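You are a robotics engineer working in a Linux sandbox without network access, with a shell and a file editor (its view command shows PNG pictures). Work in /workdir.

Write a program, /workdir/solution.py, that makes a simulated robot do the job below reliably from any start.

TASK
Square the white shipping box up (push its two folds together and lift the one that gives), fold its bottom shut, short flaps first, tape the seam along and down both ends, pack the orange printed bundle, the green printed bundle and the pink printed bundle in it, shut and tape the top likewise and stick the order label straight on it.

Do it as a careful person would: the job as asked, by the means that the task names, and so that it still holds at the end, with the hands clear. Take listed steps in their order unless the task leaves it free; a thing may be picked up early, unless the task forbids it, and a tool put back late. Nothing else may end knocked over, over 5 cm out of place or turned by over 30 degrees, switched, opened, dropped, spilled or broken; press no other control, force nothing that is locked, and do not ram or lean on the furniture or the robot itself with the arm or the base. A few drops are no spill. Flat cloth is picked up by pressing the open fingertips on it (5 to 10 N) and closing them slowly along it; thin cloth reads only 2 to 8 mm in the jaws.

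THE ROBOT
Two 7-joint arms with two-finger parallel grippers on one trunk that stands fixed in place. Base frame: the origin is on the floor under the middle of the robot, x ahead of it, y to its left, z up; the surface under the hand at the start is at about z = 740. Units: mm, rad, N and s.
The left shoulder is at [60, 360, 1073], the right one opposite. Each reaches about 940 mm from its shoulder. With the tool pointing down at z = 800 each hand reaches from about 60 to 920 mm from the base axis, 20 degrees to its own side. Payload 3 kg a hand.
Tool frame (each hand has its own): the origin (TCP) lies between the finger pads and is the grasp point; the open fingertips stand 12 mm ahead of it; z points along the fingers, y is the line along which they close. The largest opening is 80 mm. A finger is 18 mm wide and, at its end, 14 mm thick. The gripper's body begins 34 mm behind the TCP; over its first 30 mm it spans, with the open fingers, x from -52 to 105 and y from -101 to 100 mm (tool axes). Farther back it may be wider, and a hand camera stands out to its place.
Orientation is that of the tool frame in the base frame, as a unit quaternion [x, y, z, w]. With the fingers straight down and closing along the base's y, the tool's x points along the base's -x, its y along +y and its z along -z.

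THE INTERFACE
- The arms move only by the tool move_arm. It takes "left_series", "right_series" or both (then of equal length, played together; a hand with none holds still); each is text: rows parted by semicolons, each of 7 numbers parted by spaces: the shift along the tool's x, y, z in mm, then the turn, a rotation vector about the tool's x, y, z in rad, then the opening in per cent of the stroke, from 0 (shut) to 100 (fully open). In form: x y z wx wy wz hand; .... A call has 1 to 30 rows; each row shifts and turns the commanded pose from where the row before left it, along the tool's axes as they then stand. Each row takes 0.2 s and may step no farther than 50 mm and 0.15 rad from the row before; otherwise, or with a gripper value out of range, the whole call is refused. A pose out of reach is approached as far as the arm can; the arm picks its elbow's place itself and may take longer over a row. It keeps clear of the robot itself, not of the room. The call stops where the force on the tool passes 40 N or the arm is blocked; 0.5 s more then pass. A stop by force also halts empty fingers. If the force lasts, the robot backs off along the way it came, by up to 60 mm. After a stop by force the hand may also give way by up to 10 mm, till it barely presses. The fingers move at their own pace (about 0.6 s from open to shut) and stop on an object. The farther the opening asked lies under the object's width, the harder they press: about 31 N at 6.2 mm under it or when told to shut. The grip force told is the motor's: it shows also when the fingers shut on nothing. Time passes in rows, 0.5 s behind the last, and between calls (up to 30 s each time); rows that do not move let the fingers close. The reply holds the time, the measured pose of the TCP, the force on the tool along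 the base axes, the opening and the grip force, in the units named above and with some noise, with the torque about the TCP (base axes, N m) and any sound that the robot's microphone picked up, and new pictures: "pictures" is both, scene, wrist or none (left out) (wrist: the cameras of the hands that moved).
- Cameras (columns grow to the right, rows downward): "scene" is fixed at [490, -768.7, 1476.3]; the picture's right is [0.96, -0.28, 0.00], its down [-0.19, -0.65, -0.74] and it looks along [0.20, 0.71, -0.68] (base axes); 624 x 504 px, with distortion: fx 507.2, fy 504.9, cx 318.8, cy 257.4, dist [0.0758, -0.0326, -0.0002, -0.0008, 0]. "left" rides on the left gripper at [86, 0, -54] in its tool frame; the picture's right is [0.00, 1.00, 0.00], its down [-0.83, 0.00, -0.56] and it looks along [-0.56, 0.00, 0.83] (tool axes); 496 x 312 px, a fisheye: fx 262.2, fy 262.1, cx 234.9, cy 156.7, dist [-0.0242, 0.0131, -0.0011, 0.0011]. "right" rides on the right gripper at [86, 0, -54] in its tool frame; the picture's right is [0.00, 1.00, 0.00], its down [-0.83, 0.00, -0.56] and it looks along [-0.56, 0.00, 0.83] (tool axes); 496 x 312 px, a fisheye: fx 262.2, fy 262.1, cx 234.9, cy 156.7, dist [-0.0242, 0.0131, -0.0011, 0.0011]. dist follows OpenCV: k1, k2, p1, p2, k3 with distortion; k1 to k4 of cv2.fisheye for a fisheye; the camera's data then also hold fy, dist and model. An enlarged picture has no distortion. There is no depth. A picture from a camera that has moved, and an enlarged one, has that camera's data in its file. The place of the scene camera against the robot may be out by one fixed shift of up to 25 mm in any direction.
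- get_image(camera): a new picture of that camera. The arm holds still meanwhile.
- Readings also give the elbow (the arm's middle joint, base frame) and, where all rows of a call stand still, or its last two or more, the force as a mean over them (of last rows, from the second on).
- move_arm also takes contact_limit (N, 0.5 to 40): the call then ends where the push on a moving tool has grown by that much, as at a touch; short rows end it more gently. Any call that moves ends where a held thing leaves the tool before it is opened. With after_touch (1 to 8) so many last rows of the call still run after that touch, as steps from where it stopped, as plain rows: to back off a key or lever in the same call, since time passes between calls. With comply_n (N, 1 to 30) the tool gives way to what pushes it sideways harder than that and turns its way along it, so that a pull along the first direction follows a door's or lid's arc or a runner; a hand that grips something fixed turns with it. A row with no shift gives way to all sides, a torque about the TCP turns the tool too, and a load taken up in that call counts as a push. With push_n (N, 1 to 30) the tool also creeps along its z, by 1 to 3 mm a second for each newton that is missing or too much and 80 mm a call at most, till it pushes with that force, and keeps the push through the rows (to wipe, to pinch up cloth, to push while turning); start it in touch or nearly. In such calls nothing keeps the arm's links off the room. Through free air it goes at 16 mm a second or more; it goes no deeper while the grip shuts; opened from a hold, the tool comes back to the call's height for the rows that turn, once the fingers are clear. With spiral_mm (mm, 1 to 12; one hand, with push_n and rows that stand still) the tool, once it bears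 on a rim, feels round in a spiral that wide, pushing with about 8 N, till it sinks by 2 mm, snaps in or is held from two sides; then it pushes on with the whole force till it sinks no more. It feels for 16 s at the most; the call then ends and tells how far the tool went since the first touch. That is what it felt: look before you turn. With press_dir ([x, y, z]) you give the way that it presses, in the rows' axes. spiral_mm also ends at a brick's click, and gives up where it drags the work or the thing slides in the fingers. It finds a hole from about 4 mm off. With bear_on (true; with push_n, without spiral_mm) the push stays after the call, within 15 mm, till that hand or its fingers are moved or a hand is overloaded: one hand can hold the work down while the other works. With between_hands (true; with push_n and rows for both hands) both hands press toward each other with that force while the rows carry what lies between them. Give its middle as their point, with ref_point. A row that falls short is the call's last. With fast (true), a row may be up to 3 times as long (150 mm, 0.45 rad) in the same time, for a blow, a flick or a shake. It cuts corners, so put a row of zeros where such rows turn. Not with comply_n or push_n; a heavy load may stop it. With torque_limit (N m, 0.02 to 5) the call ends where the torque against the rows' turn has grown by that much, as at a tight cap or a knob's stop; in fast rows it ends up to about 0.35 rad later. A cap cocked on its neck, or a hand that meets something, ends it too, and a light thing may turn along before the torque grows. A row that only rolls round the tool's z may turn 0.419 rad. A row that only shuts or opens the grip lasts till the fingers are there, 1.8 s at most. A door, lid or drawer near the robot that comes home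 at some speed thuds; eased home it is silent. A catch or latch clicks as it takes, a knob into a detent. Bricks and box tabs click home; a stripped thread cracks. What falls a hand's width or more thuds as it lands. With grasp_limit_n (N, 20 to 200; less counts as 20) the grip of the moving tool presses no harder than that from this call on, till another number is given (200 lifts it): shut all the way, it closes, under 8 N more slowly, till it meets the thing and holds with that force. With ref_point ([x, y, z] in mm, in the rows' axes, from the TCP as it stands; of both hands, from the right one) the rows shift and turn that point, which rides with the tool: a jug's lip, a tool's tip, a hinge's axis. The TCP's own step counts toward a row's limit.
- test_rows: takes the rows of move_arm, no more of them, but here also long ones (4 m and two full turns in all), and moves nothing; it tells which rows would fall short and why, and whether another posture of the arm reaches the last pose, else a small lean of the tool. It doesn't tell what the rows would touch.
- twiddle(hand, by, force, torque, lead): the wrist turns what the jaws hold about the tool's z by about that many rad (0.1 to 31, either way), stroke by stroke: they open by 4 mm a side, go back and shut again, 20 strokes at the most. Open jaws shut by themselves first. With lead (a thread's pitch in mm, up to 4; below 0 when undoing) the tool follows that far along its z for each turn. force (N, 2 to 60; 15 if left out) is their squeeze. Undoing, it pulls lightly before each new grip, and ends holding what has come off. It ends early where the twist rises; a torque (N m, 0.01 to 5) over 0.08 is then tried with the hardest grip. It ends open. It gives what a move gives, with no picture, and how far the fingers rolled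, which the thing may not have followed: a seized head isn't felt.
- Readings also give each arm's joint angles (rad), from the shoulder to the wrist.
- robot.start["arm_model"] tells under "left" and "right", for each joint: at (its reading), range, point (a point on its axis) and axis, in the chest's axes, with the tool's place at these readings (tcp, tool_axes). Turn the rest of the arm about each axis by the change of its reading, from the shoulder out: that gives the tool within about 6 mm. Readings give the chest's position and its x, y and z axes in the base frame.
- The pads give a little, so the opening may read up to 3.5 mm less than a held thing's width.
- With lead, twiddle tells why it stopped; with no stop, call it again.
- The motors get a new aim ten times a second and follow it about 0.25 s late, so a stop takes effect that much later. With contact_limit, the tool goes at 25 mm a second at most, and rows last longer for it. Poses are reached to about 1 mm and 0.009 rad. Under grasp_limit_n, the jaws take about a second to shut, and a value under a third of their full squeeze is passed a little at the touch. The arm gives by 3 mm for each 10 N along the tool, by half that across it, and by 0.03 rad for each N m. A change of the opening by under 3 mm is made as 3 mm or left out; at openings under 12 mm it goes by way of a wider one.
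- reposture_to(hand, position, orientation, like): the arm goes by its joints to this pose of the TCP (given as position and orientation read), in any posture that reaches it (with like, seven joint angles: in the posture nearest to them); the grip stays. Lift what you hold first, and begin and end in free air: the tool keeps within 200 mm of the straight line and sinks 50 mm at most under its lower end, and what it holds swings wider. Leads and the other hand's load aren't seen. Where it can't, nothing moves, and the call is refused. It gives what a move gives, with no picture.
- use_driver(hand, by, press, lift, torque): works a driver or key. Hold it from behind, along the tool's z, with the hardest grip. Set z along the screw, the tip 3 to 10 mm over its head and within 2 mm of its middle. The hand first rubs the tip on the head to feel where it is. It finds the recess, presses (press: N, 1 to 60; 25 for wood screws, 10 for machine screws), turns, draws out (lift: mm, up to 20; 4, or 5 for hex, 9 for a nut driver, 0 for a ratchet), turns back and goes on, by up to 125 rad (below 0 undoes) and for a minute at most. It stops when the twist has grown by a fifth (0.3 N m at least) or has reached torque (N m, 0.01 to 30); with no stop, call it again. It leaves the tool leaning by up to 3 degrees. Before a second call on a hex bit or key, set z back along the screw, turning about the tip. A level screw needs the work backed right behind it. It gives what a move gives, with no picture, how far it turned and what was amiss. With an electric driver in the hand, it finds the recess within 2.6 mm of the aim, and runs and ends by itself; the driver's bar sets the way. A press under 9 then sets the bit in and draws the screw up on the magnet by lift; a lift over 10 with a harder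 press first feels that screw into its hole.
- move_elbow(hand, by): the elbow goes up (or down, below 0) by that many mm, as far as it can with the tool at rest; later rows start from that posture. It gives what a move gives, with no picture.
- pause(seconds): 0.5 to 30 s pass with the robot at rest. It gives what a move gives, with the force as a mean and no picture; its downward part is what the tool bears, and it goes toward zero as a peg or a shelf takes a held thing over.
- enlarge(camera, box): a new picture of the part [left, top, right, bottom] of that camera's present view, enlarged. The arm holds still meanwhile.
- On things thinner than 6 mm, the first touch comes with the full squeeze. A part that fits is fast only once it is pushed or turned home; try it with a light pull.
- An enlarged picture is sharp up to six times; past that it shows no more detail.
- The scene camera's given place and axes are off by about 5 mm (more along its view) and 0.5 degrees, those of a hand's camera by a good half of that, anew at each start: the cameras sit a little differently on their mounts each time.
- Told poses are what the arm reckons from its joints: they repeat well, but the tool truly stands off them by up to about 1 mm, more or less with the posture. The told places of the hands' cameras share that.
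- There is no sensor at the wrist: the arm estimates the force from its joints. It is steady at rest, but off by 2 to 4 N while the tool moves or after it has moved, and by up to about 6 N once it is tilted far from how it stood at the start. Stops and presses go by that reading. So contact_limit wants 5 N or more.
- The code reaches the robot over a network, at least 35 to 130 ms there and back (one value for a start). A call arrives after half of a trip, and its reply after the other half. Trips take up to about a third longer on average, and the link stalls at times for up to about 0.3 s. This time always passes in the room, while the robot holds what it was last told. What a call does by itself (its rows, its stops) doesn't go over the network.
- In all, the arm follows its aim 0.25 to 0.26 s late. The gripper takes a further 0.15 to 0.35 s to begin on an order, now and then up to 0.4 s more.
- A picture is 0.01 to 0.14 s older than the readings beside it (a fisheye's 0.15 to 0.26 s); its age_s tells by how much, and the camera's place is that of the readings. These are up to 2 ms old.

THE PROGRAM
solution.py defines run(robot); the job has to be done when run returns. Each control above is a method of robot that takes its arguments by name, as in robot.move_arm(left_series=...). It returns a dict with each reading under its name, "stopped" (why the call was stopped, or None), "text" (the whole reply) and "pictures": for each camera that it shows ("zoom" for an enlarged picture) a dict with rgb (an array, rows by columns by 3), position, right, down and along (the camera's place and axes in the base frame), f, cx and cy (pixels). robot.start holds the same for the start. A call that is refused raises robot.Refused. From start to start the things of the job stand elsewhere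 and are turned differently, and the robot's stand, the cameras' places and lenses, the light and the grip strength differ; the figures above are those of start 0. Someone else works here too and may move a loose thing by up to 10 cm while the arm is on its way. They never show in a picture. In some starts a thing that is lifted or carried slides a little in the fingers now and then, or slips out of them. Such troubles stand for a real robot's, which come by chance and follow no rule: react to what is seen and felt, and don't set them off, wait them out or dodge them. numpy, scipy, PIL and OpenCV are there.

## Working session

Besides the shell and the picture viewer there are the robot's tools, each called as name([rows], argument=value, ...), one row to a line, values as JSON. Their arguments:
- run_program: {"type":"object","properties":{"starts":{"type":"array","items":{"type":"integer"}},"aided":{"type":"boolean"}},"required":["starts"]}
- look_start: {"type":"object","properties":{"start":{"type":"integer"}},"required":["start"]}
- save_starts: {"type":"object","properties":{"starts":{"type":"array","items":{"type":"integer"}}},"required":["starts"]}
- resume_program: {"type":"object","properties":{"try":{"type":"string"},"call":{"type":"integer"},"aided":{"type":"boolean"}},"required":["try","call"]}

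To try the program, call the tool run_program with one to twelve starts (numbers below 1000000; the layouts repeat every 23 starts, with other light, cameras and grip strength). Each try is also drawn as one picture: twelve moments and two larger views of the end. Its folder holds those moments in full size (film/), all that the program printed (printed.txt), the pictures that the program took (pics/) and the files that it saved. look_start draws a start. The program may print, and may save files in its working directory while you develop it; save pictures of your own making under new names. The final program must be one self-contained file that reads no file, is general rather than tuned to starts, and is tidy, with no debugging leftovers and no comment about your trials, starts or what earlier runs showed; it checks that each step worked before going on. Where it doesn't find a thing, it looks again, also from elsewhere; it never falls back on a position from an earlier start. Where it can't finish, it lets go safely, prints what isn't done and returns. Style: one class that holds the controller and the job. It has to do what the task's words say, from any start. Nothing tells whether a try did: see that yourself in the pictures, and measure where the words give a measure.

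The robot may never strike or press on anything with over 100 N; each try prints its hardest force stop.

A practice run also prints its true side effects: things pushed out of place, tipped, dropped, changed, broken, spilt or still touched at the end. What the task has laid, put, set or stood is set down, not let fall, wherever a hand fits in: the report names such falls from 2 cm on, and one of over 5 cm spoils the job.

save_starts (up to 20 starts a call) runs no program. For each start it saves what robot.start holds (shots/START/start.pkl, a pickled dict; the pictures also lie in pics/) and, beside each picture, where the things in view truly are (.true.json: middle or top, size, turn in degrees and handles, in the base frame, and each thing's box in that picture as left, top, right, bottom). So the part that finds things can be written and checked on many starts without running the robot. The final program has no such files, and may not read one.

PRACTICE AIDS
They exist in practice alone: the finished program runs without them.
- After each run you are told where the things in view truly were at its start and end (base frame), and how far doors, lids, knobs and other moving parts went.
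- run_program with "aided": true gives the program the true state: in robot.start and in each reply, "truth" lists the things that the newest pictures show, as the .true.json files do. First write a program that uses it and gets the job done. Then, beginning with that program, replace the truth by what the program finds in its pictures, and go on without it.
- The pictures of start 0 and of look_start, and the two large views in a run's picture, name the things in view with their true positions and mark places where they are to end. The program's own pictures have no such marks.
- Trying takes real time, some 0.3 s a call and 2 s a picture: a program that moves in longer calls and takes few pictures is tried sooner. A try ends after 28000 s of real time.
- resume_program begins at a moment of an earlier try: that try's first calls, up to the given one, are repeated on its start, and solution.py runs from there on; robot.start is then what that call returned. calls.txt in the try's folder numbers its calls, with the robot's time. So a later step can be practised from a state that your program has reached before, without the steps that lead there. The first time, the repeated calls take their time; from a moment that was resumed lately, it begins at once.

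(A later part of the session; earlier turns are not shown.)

```bash
cd /workdir && sed -n 1,400p src/e_job.py
```

```text
    # ------------------------------------------------------------ squaring up

    def place_for_flat(self):
        def merit(spot):
            way = [self.box + (spot - self.box) * part for part in np.linspace(0.1, 1.0, 10)]
            room = min(clearance(spot, 215.0, 70.0, self.things), 55.0)
            return room + 3 * min(10.0, *(clearance(on, 215.0, 126.0, self.things) for on in way)) - abs(spot[1] - 20.0) / 10
        return max((np.array([self.table_edge + 77.0, y, -90.0]) for y in np.arange(-180.0, 160.0, 5.0)), key=merit)

    def lay_out(self):
        """Slide the flat box under two fingertips to where both folds are free."""
        def press(hand, spot, height):
            centre, u, _ = axes(spot, height)
            return resting(centre - SIDE[hand] * 120.0 * u, Z, downward(-SIDE[hand] * u))

        for _ in range(4):
            goal = self.place_for_flat()
            if np.all(np.abs(self.box - goal) < [12.0, 20.0, 3.0]):
                return
            self.travel(900.0, *(press(hand, self.box, 770.0) for hand in HANDS))
            self.both(press, [(self.box, 770.0)])
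            self.both(press, [(self.box, TABLE + 4.0)], step=5.0, settle=2)
            self.both(press, [(goal, TABLE + 4.0)], step=8.0, swing=2.0, settle=1)
            self.both(press, [(goal, 770.0)], step=10.0)
            self.box = goal
            self.look_at_box('flat')
        raise RuntimeError('the flat box does not slide into place')

    def open_flat(self):
        """Push the folds together, lift the one that gives and bend the creases past square."""
        if self.state == 'flat':
            self.lay_out()
        centre, u, n = axes(self.box, TABLE + 3.0)
        first = max(2.0, self.corner)
        hinge = centre + (LONG - WIDE * cos(first)) / 2 * u

        def on_fold(hand, long_up, short_up, squeeze, lean=0.0, slide=0.0, lift=0.0):
            pivot = hinge + slide * u + lift * Z
            short = cos(short_up) * u + sin(short_up) * Z
            folds = {'left': pivot + LONG * (sin(long_up) * Z - cos(long_up) * u), 'right': pivot + WIDE * short}
            inward = SIDE[hand] * unit(folds['right'] - folds['left'])
            spread = long_up + short_up
            point = folds[hand] + (squeeze - 1.2 * CARD * sin(spread / 2)) * inward
            if hand == 'left':
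                rotation, above_tip = downward(-u, lean), 1.0
                point = point + np.interp(spread, [60, 100], [0, 8]) * short
            else:
                rotation, above_tip = downward(u, np.interp(spread, [100, 142], [0, 13])), 4.0
            return point + rotation @ [FINGER_HALF, 0.0, above_tip - TIP], rotation, 0.0

        rising = [(0, 6, 10), (0, 12, 9), (0, 20, 6), (4, 22, 6)]
        lifting = [(10, 30, 3), (15, 35, 3), (25, 45, 3, 10, 10), (35, 55, 3, 20, 25), (42, 65, 3, 28, 35),
                   (46, 74, 3, 35, 35), (50, 80, 3, 40, 35), (55, 87, 3, 47, 35)]
        self.both(on_fold, [(0, first, -9, 0, 0, 120 + first), (0, first, -9, 0, 0, 30)])
        self.both(on_fold, [(0, first, -9)], step=8.0)
        self.both(on_fold, [(0, first, 10)], step=3.0, settle=1)
        for stages, step in (rising, 4.0), (lifting, 8.0):
            self.both(on_fold, [stage for stage in stages if stage[0] + stage[1] > first] or [(0, first, 10)], step=step)
        self.trace('open130')
        self.wait(30)
        self.both(on_fold, [(49, 84, 2, 41, 35), (42, 81, 2, 35, 35), (30, 77, 2, 28, 35), (20, 73, 2, 20, 35),
                            (10, 69, 2, 12, 35), (1, 65, 2, 8, 35)], step=8.0, settle=1)
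        self.trace('down')
        self.move(left=shifted(self.aim['left'], -14 * u), right=on_fold('right', 1, 65, -12, 0, 35), step=4.0)
        self.move(left=shifted(self.aim['left'], 200 * Z - 10 * u),
                  right=shifted(self.aim['right'], 30 * u + 150 * Z), step=20.0)
        self.trace('free')
        self.box = np.array([*(hinge - 70.0 * u)[:2], self.box[2]])

    @staticmethod
    def clamp(point, outward, axis, roll, tilt):
        """Open fingertips against a wall; at roll 0 the camera is up and the wrist raised by tilt."""
        rotation = turn(axis, roll) @ frame(-cos(tilt) * outward - sin(tilt) * Z, Z)
        return point - rotation @ [FINGER_HALF * np.clip(tilt / 7.0, -1, 1), 0.0, TIP], rotation, 75.0

    def unclamp(self):
        """Lower the box between the hands until it stands, and part them."""
        self.move(*(shifted(self.aim[hand], -150.0 * Z) for hand in HANDS), step=5.0, contact_limit=8, may_stop=True)
        self.move(*(shifted(self.aim[hand], 40.0 * SIDE[hand] * Y) for hand in HANDS), step=5.0, may_stop=True)

    def stand_up(self):
        """Take the lying sleeve between both hands and stand it on its top flaps."""
        centre, u, n = axes(self.box)
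        start = centre + 80.0 * (1 / sin(self.corner) - 1) * cos(self.corner) * u
        goal = np.array([self.table_edge + 97.0, np.clip(-10.0, centre[1] - 60.0, centre[1] + 60.0), self.box[2]])
        end = axes(goal)[0] + 32.0 * n

        def on_end(hand, part, apart, lift=0.0):
            height = 129.0 * sin(90 * part) + 112.0 * cos(90 * part) + 12.0 * min(1, 8 * part, 8 * (1 - part))
            middle = start + (end - start) * part + (TABLE + 2.0 + height + lift) * Z
            return self.clamp(middle - SIDE[hand] * apart * u, -SIDE[hand] * u, -u, 90 * part - 60, 25.0)

        for hand in HANDS:
            self.rise(1100.0, hand)
            self.repose(hand, on_end(hand, 0, 260.0, 270.0), 'tip')
        self.both(on_end, [(0, 200.0, 60.0), (0, 180.0)], step=30.0)
        self.trace('near')
        for apart in 144.0, 139.0, 135.0, 132.0, 129.0:
            self.both(on_end, [(0, apart)], step=4.0, settle=1)
            if max(np.linalg.norm(self.force(hand)) for hand in HANDS) > 27.0:
                break
        self.log('squeezed', apart, self.force('left'))
        self.trace('clamped')
        self.put_down = self.unclamp
        if apart > 132.0:
            raise RuntimeError('the sleeve jams between the hands')
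        self.both(on_end, [(part, apart) for part in np.linspace(0, 1, 17)], settle=1)
        self.put_down = None
        self.trace('up')
        self.both(on_end, [(1, 165.0)], step=4.0)
        self.both(on_end, [(1, 240.0, 150.0)])
        self.box = goal
        self.go_home()

    def on_long_flap(self, hand, spot, corner, height, opening):
        """The waypoint for pinching a long flap of the upturned box from above."""
        centre, u, n = axes(spot, height)
        across = sin(corner) * n + cos(corner) * u
        return centre + SIDE[hand] * ((WIDE / 2 + CARD / 2) * across - 90.0 * u), downward(-SIDE[hand] * u, 10.0), opening

    def take_long_flaps(self, corner):
        spot = self.box
        self.move(*(shifted(self.aim[hand], (1040.0 - self.aim[hand][0][2]) * Z) for hand in HANDS))
        self.travel(1040.0, *(self.on_long_flap(hand, spot, corner, 1040.0, 50.0) for hand in HANDS))
        self.both(self.on_long_flap, [(spot, corner, 1010.0, 50.0)])
        self.both(self.on_long_flap, [(spot, corner, 974.0, 50.0)], step=5.0, contact_limit=12)
        self.grip(0.0, *HANDS)
        self.trace('pinched')
        if min(map(self.width, HANDS)) < 0.8:
            raise RuntimeError('the long flaps are not in the fingers')
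        self.both(self.on_long_flap, [(spot, corner, 984.0, 0.0)], step=5.0)

    def leave_long_flaps(self):
        self.move(*(shifted(self.aim[hand], -10.0 * Z) for hand in HANDS), step=5.0, settle=1)
        self.grip(60.0, *HANDS)
        self.rise(1040.0, step=25.0)

    def square(self):
        """Shear the standing box by its long flaps until it stays square by itself."""
        def shear(*corners):
            self.both(self.on_long_flap, [(self.box, corner, 984.0, 0.0) for corner in np.linspace(*corners, 8)],
                      step=8.0, settle=1)

        for attempt in range(4):
            if abs(self.corner - 90.0) < 3.0:
                return
            farthest = 132.0 if attempt and self.corner < 90.0 else self.corner
            self.take_long_flaps(self.corner)
            shear(self.corner, farthest)
            self.wait(30 if attempt else 1)
            shear(farthest, 90.0)
            self.leave_long_flaps()
            self.look_at_box('upturned')
        raise RuntimeError('the box does not stay square')

    # ------------------------------------------------------------ folding

    def fold_short_bottom(self):
        """Press both short flaps far into the upturned box, so that they stay shut."""
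        self.square()
        centre, u, n = axes(self.box, CREASES['bottom'][0])

        def on_flap(hand, inward, up):
            point = centre - SIDE[hand] * (LONG / 2 - inward + 40.0) * u + up * Z
            return point + TIP * Z, downward(-n), 100.0

        self.travel(1040.0, *(on_flap(hand, -26, 50) for hand in HANDS))
        self.both(on_flap, [(-26, 50)])
        self.both(on_flap, [(8, 45), (20, 25), (22, 0), (19, -20), (15, -36)], step=6.0, settle=1)
        self.trace('fold')
        self.wait(30)
        self.both(on_flap, [(22, 0), (20, 60), (10, 150)], step=12.0)

    def place_for_box(self):
        """Where the right arm can tape both ends, and the hands and the spread flaps have room at the gun and the bundles."""
        def cost(spot):
            crowding = (max(0.0, 18.0 - clearance(spot, HALF_LONG, HALF_WIDE, self.things))
                        + max(0.0, 10.0 - clearance(spot, LONG / 2, HALF_WIDE + FLAP, {'gun': gun}))
                        + max(0.0, self.things['gun'][1] + 243.0 - spot[1]))
            return (sum(self.grasp_for(colour, self.things[colour], spot)[0] for colour in COLOURS)
                    + 8 * crowding + abs(spot[1] + 70.0) / 5)

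        def turned(x, y):
            arm = [x, y] - SHOULDER['right'][:2]
            return np.array([x, y, bearing(arm) - 41.0 - max(0.0, np.linalg.norm(arm) - 690.0) / 6])

        gun = self.things['gun'] + self.shift_for_gun()
        ahead = np.clip(655.0, self.table_edge + 110.0, self.table_edge + 130.0)
        return min((turned(ahead, aside) for aside in np.arange(-140.0, 41.0, 10.0)), key=cost)

    def carry_box(self):
        """Carry the upturned box by its long flaps to where the rest of the job is done."""
        def carry():
            self.take_long_flaps(90.0)
            self.put_down = self.leave_long_flaps
            self.both(self.on_long_flap, [(spot, 90.0, 984.0, 0.0) for spot in np.linspace(self.box, goal, 15)], step=20.0)
            self.box = goal.copy()
            self.release()

        def arrived():
            self.look_at_box('half shut')
            return np.all(np.abs(self.box - goal) < [12.0, 15.0, 4.0])

        goal = self.place_for_box()
        self.persist(carry, arrived)

    def behind_long_flap(self, hand, end, shut, reach, lean, gap=0.0):
        """Shut fingers on a long flap's outside, reach mm from its crease; shut is 0 upright, 90 closed."""
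        centre, u, n = axes(self.box, CREASES[end][1])
        out = SIDE[hand] * n
        rotation = downward(out, lean)
        crease = centre + (WIDE / 2 + CARD / 2) * out + 45.0 * u
        flap, normal = cos(shut) * Z - sin(shut) * out, sin(shut) * Z + cos(shut) * out
        if shut < -lean:
            edge = crease + FLAP * flap + (CARD / 2 + gap) * rotation[:, 0]
            return edge + rotation @ [FINGER_HALF, 0.0, FLAP - reach - TIP], rotation, 0.0
        return resting(crease + reach * flap + (CARD / 2 + gap) * normal, normal, rotation)

    def fold_long_bottom(self):
        def on_flap(hand, *stage):
            return self.behind_long_flap(hand, 'bottom', *stage)

        self.travel(1040.0, *(on_flap(hand, 0, 62, 15, 18) for hand in HANDS))
        self.both(on_flap, [(0, 62, 15, 14)], step=30.0)
        self.both(on_flap, [(shut, np.interp(shut, [45, 90], [62, 48]), 15 + shut / 9, -shut / 45)
                            for shut in range(0, 91, 10)], step=6.0, settle=1)
        self.trace('closed')
        self.wait(30)
        self.take_over_flaps('bottom')

    def on_seam(self, end, along, aside, swivel, lean, gap, opening):
        """The left hand's waypoint for holding the shut flaps; swivel 0 has the wrist aside, 90 at the near end."""
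        centre, u, n = axes(self.box, CREASES[end][1] + CARD / 2 + gap)
        return resting(centre + along * u + aside * n, Z, downward(turn(Z, swivel) @ n, lean), opening)

    def take_over_flaps(self, end):
        """Set the left hand astride the seam's near end, so that it holds both flaps and frees the right."""
        def astride(shut, gap=0.0):
            return self.on_seam(end, -112, 58 * (1 - sin(shut)), 90, 8, 58 * cos(shut) + gap, 60)

        self.move(right=self.behind_long_flap('right', end, 90, 48, 25, -6), step=3.0)
        self.move(left=[self.behind_long_flap('left', end, shut, 50, 25, 3) for shut in (75, 60, 45, 30, 15)]
                  + [self.behind_long_flap('left', end, 10, 110, 25, 20)], step=10.0)
        self.trace('let up')
        self.move(left=[shifted(astride(0, 60), 60 * axes(self.box)[2]), astride(0, 40), astride(10)], step=25.0)
        self.move(left=[astride(shut) for shut in range(20, 81, 10)] + [astride(90, -7)], step=5.0, settle=1)
        self.trace('astride')
        self.move(right=shifted(self.aim['right'], 60 * Z), step=15.0)
        self.trace('held')
        self.look_at_held_flaps(end)

    def fold_short_top(self):
        """Press both short flaps far in at once, so that the box does not slide; the left wrist leans clear of the right."""
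        centre, u, _ = axes(self.box, CREASES['top'][0])

        def on_flap(hand, inward, up):
            point = centre - SIDE[hand] * (LONG / 2 - inward - FINGER_HALF) * u + up * Z
            return resting(point, Z, reaching(hand, point + TIP * Z, downward(-u, 21.0 * (hand == 'left')))[1])

        self.go_home()
        self.travel(970.0, *(on_flap(hand, -38, 100) for hand in HANDS))
        self.both(on_flap, [(-38, 100)])
        self.both(on_flap, [(-38, 61)], step=5.0, contact_limit=10)
        self.both(on_flap, [(0, 58), (16, 42), (22, 15), (22, -7)], step=6.0)
        self.both(on_flap, [(22, -19)], step=4.0, settle=1, contact_limit=20, may_stop=True)
        self.trace('shorts')
        self.wait(30)
        self.both(on_flap, [(22, 0), (20, 60), (10, 120)], step=12.0)

    def fold_long_top(self):
        """Shut the long flaps; the right hand keeps the short ones down till the first lies over them."""
        centre, _, n = axes(self.box, CREASES['top'][0])

        def on_long(hand, *stage):
            return self.behind_long_flap(hand, 'top', *stage)

        def over_shorts(height):
            return centre - 25.0 * n + (height - centre[2] + TIP) * Z, downward(-n), 0.0

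        self.travel(950.0, left=on_long('left', -79, 66, 25, 20), right=over_shorts(900.0))
        self.move(right=over_shorts(830.0))
        self.press('right', 60.0, 12.0)
        self.trace('clamp')
        raising = [(shut, 66, 25, -1) for shut in range(-79, 1, 10)]
        self.move(left=on_long('left', -79, 66, 25, 15), step=20.0)
        self.move(left=[on_long('left', *stage) for stage in raising]
                  + [on_long('left', shut, 62, 25 + shut / 2, -1) for shut in range(10, 41, 10)], step=6.0, settle=1)
        self.trace('p40')
        self.move(right=[over_shorts(900.0), shifted(over_shorts(960.0), -100.0 * n)], step=15.0)
        self.move(left=[on_long('left', shut, 78 - 0.4 * shut, 57 - 0.3 * shut, -2) for shut in range(50, 91, 10)],
                  step=6.0, settle=1)
        self.trace('p90')
        self.move(right=[shifted(on_long('right', -79, 66, 25, 20), 100.0 * Z), on_long('right', -79, 66, 25, 15)], step=20.0)
        self.move(right=[on_long('right', *stage) for stage in raising]
                  + [on_long('right', shut, np.interp(shut, [40, 90], [62, 48]), 25, -2) for shut in range(10, 91, 10)],
                  step=6.0, settle=1)
        self.trace('q90')
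        self.wait(30)
        self.take_over_flaps('top')

    # ------------------------------------------------------------ taping

    def on_gun(self, lift, opening=None, back=0.0):
        centre, u, _ = axes(self.things['gun'], GUN_HEIGHT + lift)
        return centre + turn(Z, bearing(u)) @ GUN_GRIP - back * u, downward(-u, GUN_LEAN), opening

    def gun_route(self):
        """The way from the lying gun to where it hangs head down by the box; the jaws stay level."""
        centre, u, n = axes(self.box, 1150.0)
        start, end = self.on_gun(300.0), centre + 147.0 * u - 96.0 * n
        route = [self.on_gun(20.0), start]
        for part, yawed, pitch in (0.3, 0.35, 0), (0.6, 0.7, 0), (0.8, 0.9, 15), (1, 1, 35), (1, 1, 90):
            yaw = (1 - yawed) * self.things['gun'][2] + yawed * (self.box[2] - 90.0)
            route.append((start[0] + (end - start[0]) * part, turn(Z, yaw) @ turn(Y, pitch) @ downward(-X, GUN_LEAN)))
        return route

    def shift_for_gun(self, *boxes):
        """The least that the gun has to be slid for the hand to come down clear of the label feeder and the box."""
        def room(name, shift):
            return min(clearance(*block, {name: gun + shift}) for block in blocks)

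        gun, label = self.things['gun'], self.things['label']
        blocks = [(label, *LABEL / 2), (label + FEEDER_BEHIND * axes(label)[1], *FEEDER / 2),
                  *((box, HALF_LONG, HALF_WIDE) for box in boxes)]
        tight = min(3.0, room('gun', 0.0))
        for distance, angle in product(range(0, 160, 4), range(90, 271, 30)):
            shift = distance * turn(Z, angle) @ axes(gun)[1]
            if room('hand on gun', shift) > 3.0 and all(room('gun', part * shift) >= tight for part in (0.1, 0.4, 0.7, 1.0)):
                return shift
        raise RuntimeError('there is no room for the hand at the tape gun')

    def make_room_at_gun(self):
        """Find the gun, and slide it by its roll until the hand has room at the handle."""
        for _ in range(4):
            self.look_at('gun', 1030.0)
            shift = self.shift_for_gun(self.box)
            if not shift.any():
                return
            hub = axes(self.things['gun'])[0] + turn(Z, self.things['gun'][2]) @ GUN_HUB
            press = resting(hub, Z, reaching('right', hub + TIP * Z, downward(-axes(self.box)[2]))[1])
            self.drag('gun', 'right', press, shift + 5.0 * unit(shift))
        raise RuntimeError('the tape gun does not slide')

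    def grip_gun(self):
        """Shut the right hand on the gun's handle; tell whether it is in the fingers."""
        self.make_room_at_gun()
        self.travel(900.0, right=self.on_gun(0.0, 70.0, 9.0))
        if not (self.move(right=self.on_gun(50.0, back=9.0), settle=1, may_stop=True) and self.sees_gun_below()
                and self.move(right=self.on_gun(0.0, back=9.0), step=5.0, settle=1, contact_limit=12, may_stop=True)):
            return False
        self.grip(36.0, 'right')
        self.move(right=self.on_gun(0.0, back=-4.0), step=2.0, settle=1, may_stop=True)
        self.trace('at gun', False)
        self.grip(0.0, 'right')
        in_hand = downward(-X, GUN_LEAN).T
        self.held = in_hand @ (ROLLER - GUN_GRIP), in_hand
        return self.holds('right', GUN_HANDLE)

    def fetch_gun(self):
        """Bring the gun over the box, anew if it slips, while the left hand keeps the flaps down; return where it lay."""
        hold, place = self.aim['left'], None
        for _ in range(5):
            self.go_home('right')
            self.move(left=hold, step=3.0)
            if self.grip_gun():
                place = self.things['gun'].copy() if place is None else place
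                self.put_down = partial(self.lay_gun, place)
                if self.move(right=self.gun_route(), step=15.0, swing=5.0, settle=1, may_stop=True):
                    self.true_up('right')
                    return place
                self.release()
            self.move(left=hold, right=(None, None, 70.0), settle=4, may_stop=True)
        raise RuntimeError('the tape gun does not stay in the hand')

    def lay_gun(self, place):
        """Lay the gun down at a place, if it is still in the hand."""
        self.things['gun'] = place.copy()
        route = self.gun_route()[::-1]
        for attempt in range(3):
            if not self.holds('right', GUN_HANDLE):
                break
            nearest = np.argmin([Rotation.from_matrix(self.aim['right'][1].T @ stage[1]).magnitude() for stage in route])
            self.rise(1060.0, 'right', step=15.0, may_stop=True)
            if attempt:
                self.repose('right', self.on_gun(340.0), 'home')
            if self.move(right=route[-2 if attempt else nearest:], step=15.0, swing=5.0, may_stop=True):
                self.move(right=self.on_gun(0.0), step=4.0, settle=1, may_stop=True)
                break
        self.grip(70.0, 'right')
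        self.held = self.put_down = None
        self.rise(900.0, 'right', step=25.0)

    def return_gun(self, place):
        """Put the gun back, picking it up first if it has slipped on the way."""
        self.log_gun()
        if self.held is None and not self.grip_gun():
            raise RuntimeError('the tape gun is not in the fingers')
        self.lay_gun(place)

    def with_gun(self, end, along, up, lean=0.0, twist=0.0):
```

```bash
cd /workdir && sed -n 400,800p src/e_job.py; cat dev/steps.py
```

```text
    def with_gun(self, end, along, up, lean=0.0, twist=0.0):
        """The waypoint that puts the roller's axis over the seam.

        Lean tips the handle toward the robot. Twist turns the hand further about itself, which loads
        the roller against a wall even where the handle pries the jaws apart.
        """
        centre, u, n = axes(self.box, CREASES[end][1] + CARD / 2)
        rotation = turn(n, -lean) @ frame(-n, -Z) @ self.held[1].T
        return centre + along * u + up * Z - rotation @ self.held[0], turn(n, -twist) @ rotation

    def roller(self, end):
        """How far along the seam and how high over it the roller is, by the pose that the arm tells."""
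        (place, rotation), (centre, u, _) = self.pose('right'), axes(self.box, CREASES[end][1] + CARD / 2)
        return (place + rotation @ self.held[0] - centre) @ np.column_stack([u, Z])

    def tape_far_end(self, end):
        """Stick the tape to the far end and roll it up over the edge."""
        at, face, n = partial(self.with_gun, end), HALF_LONG + ROLLER_RADIUS, axes(self.box)[2]
        lean = next((lean for lean in range(-8, 8, 2) if stretch('right', at(face + 10, -TAPE_END, lean)) < REACH), 8)
        self.move(right=at(face + 12, 30), step=15.0, swing=5.0)
        for enough in 0.85, 1.1, 1.4:
            self.move(right=at(face + 12, -TAPE_END, lean), step=12.0, swing=4.0)
            self.move(right=at(face + 6, -TAPE_END, lean), step=5.0, settle=2)
            self.heard, free = '', self.torque('right') @ n
            for twist in np.linspace(0.0, -10.0 * enough, 5):
                self.move(right=at(face - 7, -TAPE_END, lean, twist), step=3.0, swing=1.0, settle=2)
                if free - self.torque('right') @ n > enough:
                    break
            self.move(right=at(face - 7, -8, lean, twist), step=3.0)
            self.log('far %d' % lean, twist, free - self.torque('right') @ n, self.heard.replace('rip', 'r').replace(', ', ''))
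            if self.hears('rip'):
                self.move(right=[at(face - 7, 4, lean / 2), at(face - 7, 20), at(HALF_LONG - 10, 20)], step=3.0, swing=2.0, settle=2)
                return
            self.move(right=at(face + 12, -8, lean), step=5.0, swing=2.0)
        raise RuntimeError('the tape does not stick to the far end')

    def tape_seam(self, end):
        """Feel for the flaps, which tells how far the gun has crept in the jaws, and roll along the seam."""
        at, free, height = partial(self.with_gun, end), self.force('right')[2], 20.0
        while self.force('right')[2] - free < 6.0:
            height -= 2.0
            if height < -6.0:
                raise RuntimeError('the tape gun does not meet the flaps')
            self.move(right=at(HALF_LONG - 10, height), settle=2)
        crept = self.roller(end)[1] - ROLLER_RADIUS + 0.4
        self.log('crept', crept, self.force('right')[2] - free)
        self.held = self.held[0] + crept * self.held[1][:, 0], self.held[1]
        self.move(right=at(75, 8.5, -6), step=8.0, swing=2.0)
        self.hold_taped_part(end)
        self.log(self.heard.replace('rip', 'r').replace(', ', ''))
        self.heard = ''
        self.move(right=[at(along, 8.5 - lean / 25, lean) for along, lean in ((0, 0), (-40, 10), (-80, 20), (3 - HALF_LONG, 30))],
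                  step=8.0)
        self.log(self.heard.replace('rip', 'r').replace(', ', ''))
        if self.hears('snap') or not self.hears('rip'):
            raise RuntimeError('the tape does not run along the seam')

    def tape_near_end(self, end):
        """Swing the handle down round the near edge and roll the tape down; return how far in the roller is pushed."""
        at, face, u = partial(self.with_gun, end), -HALF_LONG - ROLLER_RADIUS, axes(self.box)[1]
        self.move(right=[at(3 - HALF_LONG - 22 * sin(over), 21 * cos(over) - 11, np.interp(over, [0, 90], [30, END_LEAN]))
                         for over in range(15, 91, 15)], step=12.0, swing=4.0, settle=2)
        for enough in 6.0, 8.0, 10.0:
            self.heard, free = '', self.force('right') @ u
            for push in range(1, 14, 2):
                self.move(right=at(face + push, -11, END_LEAN), step=3.0, settle=2)
                if free - self.force('right') @ u > enough:
                    break
            self.heard = ''
            self.move(right=at(face + push + 1, -TAPE_END, END_LEAN), step=3.0, settle=2)
            self.log('near', push, free - self.force('right') @ u, self.roller(end)[1], self.heard.replace('rip', 'r').replace(', ', ''))
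            if self.hears('rip'):
                return push
            self.move(right=[at(face - 7, up, END_LEAN) for up in (-TAPE_END, -11)], step=5.0, settle=2)
        raise RuntimeError('the tape does not stick to the near end')

    def cut_tape(self, end, push):
        """Tip the blade against the near end until the tape is heard to part."""
        along = push - 1 - HALF_LONG - ROLLER_RADIUS
        self.move(right=self.with_gun(end, along, 2 - TAPE_END, 46), step=10.0, swing=3.0, settle=2)
        self.heard = ''
        for lean, twist in (40, 0), (38, 3), (37, 6), (36, 9), (35, 12), (32, 12):
            self.move(right=self.with_gun(end, along, 2 - TAPE_END, lean, twist), step=10.0, swing=3.0, settle=2)
            if 'snap' in self.heard:
                break
        self.log('cut at' if 'snap' in self.heard else 'NOT CUT', lean)
        self.move(right=self.with_gun(end, along - 50, 2 - TAPE_END, lean), step=5.0, swing=2.0)
        self.leave_box_top()
        self.move(right=[self.with_gun(end, along - 50, 60, lean), self.with_gun(end, -100, 70, 15)], step=15.0, swing=5.0)
        if not self.hears('snap'):
            raise RuntimeError('the tape is not cut')

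    def tape(self, end):
        """Run one strip up the far end, along the seam and down the near end, and cut it."""
        place = self.fetch_gun()
        self.log_gun()
        self.tape_far_end(end)
        self.tape_seam(end)
        self.cut_tape(end, self.tape_near_end(end))
        self.persist(partial(self.return_gun, place), partial(self.sees_gun_at, place))
        self.look_at_box(end + ' shut')
        if not self.sees_tape(end):
            raise RuntimeError('the tape is not seen along the seam')

    def hold_taped_part(self, end):
        """Take the left hand out of the gun's way and hold the box behind the roller."""
        _, u, n = axes(self.box)
        beside = self.on_seam(end, 10, 58, 0, 35, 30, 20)
        self.move(left=[shifted(self.aim['left'], 30 * Z), shifted(self.aim['left'], 60 * Z + 200 * n),
                        shifted(beside, 140 * n + 40 * Z), beside])
        self.move(left=self.on_seam(end, 10, 58, 0, 35, -9, 20), step=6.0, settle=1)
        self.trace('rehold')

    def leave_box_top(self):
        self.move(left=[shifted(self.aim['left'], 30 * Z), shifted(self.aim['left'], 100 * Z + 150 * Y - 30 * X)], step=25.0)
        self.go_home('left')

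    # ------------------------------------------------------------ packing

    def turn_over(self):
        """Take the box between both hands and roll it onto its taped bottom."""
        centre, u, n = axes(self.box)

        def on_wall(hand, height, apart, part, back=0.0):
            point = centre + height * Z + SIDE[hand] * apart * n - back * X
            return self.clamp(point, SIDE[hand] * n, n, 180 * (part - 1), 58 * part - 22)

        for hand in HANDS:
            self.rise(1100.0, hand)
            self.repose(hand, on_wall(hand, 1130.0, 200.0, 0, 70.0), 'turn')
        self.both(on_wall, [(970.0, 140.0, 0), (853.0, 100.0, 0)], step=30.0)
        self.both(on_wall, [(853.0, HALF_WIDE - 6, 0)], step=4.0, settle=2)
        self.trace('squeezed')
        self.put_down = self.unclamp
        self.both(on_wall, [(935.0, HALF_WIDE - 6, 0)], step=10.0)
        self.both(on_wall, [(935.0, HALF_WIDE - 6, part) for part in np.linspace(0, 1, 33)])
        self.both(on_wall, [(808.0, HALF_WIDE - 6, 1)], step=10.0, settle=1)
        self.both(on_wall, [(800.0, HALF_WIDE - 6, 1)], step=3.0, settle=2)
        self.put_down = None
        self.trace('over')
        self.both(on_wall, [(800.0, 100.0, 1)], step=4.0)
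        self.both(on_wall, [(950.0, 200.0, 1)])
        self.go_home()

    def spread(self):
        """Bend the long top flaps outward, to give the hand room."""
        centre, u, n = axes(self.box, CREASES['top'][1])

        def on_flap(hand, outward, up, lean=0.0):
            rotation = downward(SIDE[hand] * n, lean)
            return centre + SIDE[hand] * (WIDE / 2 + CARD / 2 + outward) * n + up * Z - TIP * rotation[:, 2], rotation, 0.0

        self.travel(970.0, *(on_flap(hand, -22, 120, 15) for hand in HANDS))
        self.both(on_flap, [(-22, 58, 15)], step=20.0)
        self.both(on_flap, [(-5, 58, 12), (15, 52, 8), (30, 38, 4), (38, 18), (36, 0)], step=6.0)
        self.both(on_flap, [(32, -18), (27, -32)], step=5.0, settle=3, contact_limit=20, may_stop=True)
        self.trace('spread')
        self.both(on_flap, [(36, 0), (38, 70), (60, 130)], step=10.0)

    def faults(self, hand, waypoint, box):
        """By how much a hand that is low over the table exceeds what the arm can do and the room that it has."""
        joint = last_joint(hand, waypoint)
        room = hand_clearance(waypoint, {'box': box, 'label': self.things['label']})
        return np.maximum([stretch(hand, waypoint) - REACH - 6.0, joint - 105.0, -200.0 - joint, (10.0 - room) / 2], 0.0).sum()

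    def grasp_for(self, colour, spot, box):
        """Choose a hand, an end of a bundle and a lean; return cost and faults, the hand, its pose and the bundle's in it."""
        others, choices = {name: where for name, where in self.things.items() if name != colour}, []
        for hand, flip, (pitch, roll, off_centre) in product(HANDS, (0.0, 180.0), GRASPS):
            centre, far, _ = axes([*spot[:2], spot[2] + flip], TABLE + 12.0)
            tip, rotation = centre - off_centre * far, turn(far, roll) @ downward(far, pitch, -far)
            place, rotation = reaching(hand, tip - TIP * rotation[:, 2], rotation)
            lift = max(0.0, np.abs(rotation[2, :2]) @ [FINGER_HALF, 42.0] - 9.0)
            grip, lean = (place + lift * Z, rotation), np.degrees(np.arccos(-rotation[2, 2]))
            lying = rotation.T @ frame(np.cross(rotation[:, 1], far), far)
            held = lying @ [off_centre, 0.0, 2.0 - lift] + TIP * Z, lying
            faults = (self.faults(hand, grip, box) + max(0.0, lean - 18.0)
                      + max(0.0, 4.0 - clearance([*tip[:2], spot[2]], FINGER_HALF, 42.0, others)))
            cost = lean + off_centre / 3 + 10 * (hand == 'right') + stretch(hand, grip) / 100 + 5 * faults
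            choices.append((cost, faults, hand, grip, held))
        return min(choices, key=lambda choice: choice[0])

    def drag_for(self, colour):
        """Choose where to press on a bundle and how to slide it to a better place; return the cost, hand, waypoint and shift."""
        spot, choices = self.things[colour], []
        centre, u, _ = axes(spot, TABLE + SECTIONS[0][1])
        others = {'box': self.box, **{name: where for name, where in self.things.items() if name != colour}}
        for (along, heading), distance in product(DRAGS, (50.0, 90.0, 130.0)):
            shift = distance * turn(Z, heading) @ u
            way = [spot + part * shift for part in (0.0, 0.5, 1.0)]
            room = [min(5.0, clearance(on, BUNDLE_LONG / 2, SECTIONS[0][0] / 2, others)) for on in way]
            beyond = way[2][0] + abs(u[0]) * BUNDLE_LONG / 2 - self.table_edge - TABLE_DEEP
            if min(room) < room[0] or way[2][0] < self.table_edge + 60.0 or min(beyond, shift[0]) > 10.0:
                continue
            cost = self.grasp_for(colour, way[2], self.box)[0] + distance / 10
            for hand, camera, lean in product(HANDS, range(0, 360, 90), (0.0, 15.0)):
                point = centre + along * u
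                press = resting(point, Z, reaching(hand, point + TIP * Z, downward(turn(Z, camera) @ u, lean))[1])
                faults = sum(self.faults(hand, shifted(press, part * shift), self.box) for part in (0, 1))
                choices.append((cost + 5 * faults + stretch(hand, press) / 100, hand, press, shift))
        return min(choices, key=lambda choice: choice[0], default=(np.inf,))

    def pick_bundle(self, colour):
        """Lift a bundle off the table, sliding it first to where the hand has room; return the hand that has it."""
        for attempt in range(3):
            self.go_home()
            self.look_at(colour, 1000.0)
            cost, faults, hand, grip, held = self.grasp_for(colour, self.things[colour], self.box)
            self.log('grasp', cost, faults)
            drag = self.drag_for(colour) if faults > 3.0 and attempt < 2 else (np.inf,)
            if drag[0] > cost + 10.0:
                break
            self.go_home()
            self.drag(colour, *drag[1:])
        self.go_home(HANDS[hand == 'left'])
        self.travel(960.0, **{hand: (*grip, 70.0)})
        self.move(**{hand: shifted(grip, 110.0 * Z)}, step=30.0, settle=1)
        self.move(**{hand: grip}, step=5.0, settle=1, contact_limit=10)
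        self.grip(0.0, hand)
        self.trace('gripped')
        if not self.section(hand):
            raise RuntimeError('the %s bundle is not in the fingers' % colour)
        self.held = held[0] + (self.section(hand)[1] - SECTIONS[0][1]) / 2 * held[1][:, 2], held[1]
        self.put_down = partial(self.return_bundle, hand, grip)
        self.move(**{hand: shifted(grip, 30.0 * Z)}, step=8.0)
        self.rise(990.0, hand, step=20.0)
        return hand

    def return_bundle(self, hand, grip):
        """Lay the bundle, if it is still in the hand, where it was taken from."""
        if self.section(hand):
            self.travel(990.0, **{hand: grip}, step=20.0, swing=5.0)
            self.move(**{hand: shifted(grip, 60.0 * Z)}, step=20.0)
            self.move(**{hand: grip}, step=5.0, contact_limit=8, may_stop=True)

    def with_bundle(self, aside, height, roll):
        """The waypoint that has the held bundle's middle over the box, its far end a little down."""
        centre, u, n = axes(self.box, height)
        rotation = turn(u, roll) @ turn(n, 9.0) @ frame(Z, u) @ self.held[1].T
        return centre + aside * n - rotation @ self.held[0], rotation

    def lay_in(self, colour):
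        """Lay a bundle in the box; the second one also nudges the first against the wall."""
        enter, leave, roll = {'orange': (40, 40, 8), 'green': (-8, 8, 0), 'pink': (-40, -40, -8)}[colour]
        hand = self.pick_bundle(colour)
        self.travel(990.0, **{hand: self.with_bundle(enter, 960.0, roll)}, step=20.0, swing=5.0, settle=1)
        self.look_at_held_bundle(hand, colour)
        self.move(**{hand: self.with_bundle(enter, 950.0, roll)}, step=12.0, swing=4.0)
        self.move(**{hand: self.with_bundle(enter, 815.0, roll)}, step=12.0)
        self.move(**{hand: self.with_bundle(enter, 775.0, roll)}, step=4.0, contact_limit=5, may_stop=True)
        if leave != enter:
            self.move(**{hand: [shifted(self.aim[hand], 3.0 * Z + aside * axes(self.box)[2]) for aside in (0, leave - enter)]},
                      step=3.0, settle=1)
        self.trace('low')
        self.grip(60.0, hand)
        self.held = self.put_down = None
        self.rise(990.0, hand, step=20.0)
        self.trace('out')

    def pack(self, colour):
        faces = {colour} | ({'plain'} - self.faces_in_box())
        self.persist(partial(self.lay_in, colour), partial(self.sees_in_box, faces))
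        del self.things[colour]

    # ------------------------------------------------------------ labelling

    @staticmethod
    def with_label(point, forward, pitch, opening):
        """Fingers pointing forward and down by pitch, closing from above and below."""
        return point, frame(cos(pitch) * forward - sin(pitch) * Z, np.cross(Z, forward)), opening

    def peel_label(self):
        self.look_at('label', 1020.0)
        centre, forward, _ = axes(self.things['label'], LABEL_HEIGHT)
        bar = centre - 36.0 * forward

        def at_bar(back, up, pitch, opening):
            return self.with_label(bar + up * Z - back * (cos(32) * forward - sin(32) * Z), forward, pitch, opening)

        self.travel(950.0, right=at_bar(130, 80, 90, 50.0))
        self.move(right=[at_bar(98, 22, 32, 50.0), at_bar(48, 2, 32, 50.0)], step=25.0, swing=5.0)
        self.move(right=at_bar(18, 2, 32, 50.0), step=4.0, settle=1, contact_limit=12)
        self.grip(0.0, 'right')
        self.move(right=at_bar(22, 20, 32, 0.0), step=3.0)
        self.move(right=at_bar(18, 122, 32, 0.0), step=5.0)
        self.move(right=at_bar(70, 190, 45, 0.0), step=15.0, swing=5.0, settle=1)
        self.trace('peeled')
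        if self.sees_label_on_feeder():
            raise RuntimeError('the label does not come off the feeder')

    def stick_label(self):
        """Lay the label along one flap from its far edge, let go, and rub it down."""
        self.go_home('left')
        self.peel_label()
        centre, u, n = axes(self.box, CREASES['top'][1] + CARD / 2)
        centre = centre - LABEL_ASIDE * n

        def over_box(along, up, pitch, opening=0.0):
            return self.with_label(centre + along * u + up * Z, u, pitch, opening)

        self.repose('right', over_box(-15, 210, 45), 'label')
        self.move(right=over_box(-7, 120, 45), step=15.0, settle=3)
        self.move(right=over_box(-7, 86, 45), step=3.0, settle=2)
        self.move(right=[over_box(57 - 105.5 * cos(angle), 105.5 * sin(angle), pitch)
                         for angle, pitch in ((45, 46), (35, 50), (25, 56), (18, 62))], step=4.0, settle=2)
        self.trace('laid')
        self.grip(25.0, 'right')
        self.move(right=[over_box(-60, 33, 70, 25.0), over_box(-80, 38, 80, 25.0)], step=3.0)
        self.move(right=over_box(-90, 100, 90, 0.0), step=8.0)
        self.trace('let go')
        self.move(right=resting(centre + 42.0 * u + 50.0 * Z, Z, downward(n)), step=20.0)
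        for along in range(42, -43, -28):
            spot = resting(centre + along * u, Z, downward(n))
            self.move(right=shifted(spot, 6.0 * Z), step=10.0, settle=1)
            self.move(right=shifted(spot, -3.0 * Z), step=1.5, settle=2, may_stop=True)
            self.move(right=shifted(spot, 10.0 * Z), step=5.0)
        self.trace('rubbed')

    # ------------------------------------------------------------ the job

    def release(self):
        """Put down what is being carried."""
        put_down, self.put_down = self.put_down, None
        if put_down:
            with suppress(RuntimeError):
                put_down()

    def let_go(self):
        """Put down what is being carried, open the hands and take them out of the way."""
        self.release()
        self.held = None
        self.move(*((None, None, max(60.0, self.opening[hand])) for hand in HANDS), settle=4, may_stop=True)
        self.go_home()

    def persist(self, step, is_done):
        """Try a step until it is seen to be done, letting go after a mishap."""
        trouble = 'it has no effect'
        for _ in range(4):
            try:
                step()
            except RuntimeError as error:
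                trouble = str(error)
                self.log('\n  RETRY', step, error)
                self.let_go()
            if is_done():
                return
        raise RuntimeError(trouble)

    def advance(self, step, result):
        """Try a step until the box is seen in the state that it leads to."""
        self.persist(step, partial(self.sees_box, result, self.state))

    def steps(self):
        return [('find the things', self.survey),
                ('open the flat box', partial(self.persist, self.open_flat, self.sees_open_sleeve)),
                ('stand it bottom up', partial(self.advance, self.stand_up, 'upturned')),
                ('fold the short bottom flaps', partial(self.advance, self.fold_short_bottom, 'half shut')),
                ('carry it to its place', self.carry_box),
                ('fold the long bottom flaps', self.fold_long_bottom),
                ('tape the bottom', partial(self.tape, 'bottom')),
                ('turn it over', partial(self.advance, self.turn_over, 'upright')),
                ('spread the top flaps', partial(self.advance, self.spread, 'spread')),
                *(('pack the %s bundle' % colour, partial(self.pack, colour)) for colour in COLOURS),
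                ('fold the short top flaps', partial(self.persist, self.fold_short_top, lambda: not self.sees_in_box({*COLOURS}))),
                ('fold the long top flaps', self.fold_long_top),
                ('tape the top', partial(self.tape, 'top')),
                ('stick the label on', partial(self.persist, self.stick_label, self.sees_label_on_box)),
                ('take the hands away', self.go_home)]

    def work(self):
        steps = self.steps()
        for index, (name, step) in enumerate(steps):
            try:
                step()
            except (RuntimeError, self.robot.Refused) as error:
                print('Could not %s: %s.' % (name, error))
                print('Not done:', ', '.join(left for left, _ in steps[index:]) + '.')
                with suppress(RuntimeError, self.robot.Refused):
                    self.let_go()
                return
        print('The box is packed, taped and labelled.')
NAMES = 'survey open tip short carry long tape1 flip splay orange green pink shorts top tape2 label home'.split()
STEPS = [(name, lambda s, i=i: s.steps()[i][1]()) for i, name in enumerate(NAMES)]
```

```bash
cd /workdir && for d in runs/098_*; do echo $d; grep -n -i "stop" $d/log.txt | tail -4 | cut -c1-330; done; cat dev/lg.py
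```

```text
runs/098_start25
runs/098_start28
runs/098_start29
runs/098_start30
runs/098_start33
runs/098_start34
runs/098_start35
runs/098_start40
import sys, re
# lg.py try first last [l|r|b] : compact log
t, a, b = sys.argv[1], int(sys.argv[2]), int(sys.argv[3]); w = sys.argv[4] if len(sys.argv) > 4 else 'r'
for line in open('/workdir/runs/%s/log.txt' % t):
    n = int(line.split()[0])
    if a <= n <= b:
        head, r, heard = line.rstrip('\n').split('|'); name = head.split()[2]; l = head[head.index('['):]
        f = lambda s: re.sub(r'\[ ', '[', s if 'j' in w else s[:s.index(' j[')]).strip()
        print(n, name[:9], *([f(l)] if w[0] in 'lb' else []), *([f(r)] if w[0] in 'rb' else []), heard.replace('rip', 'r').replace(', ', ''))
```

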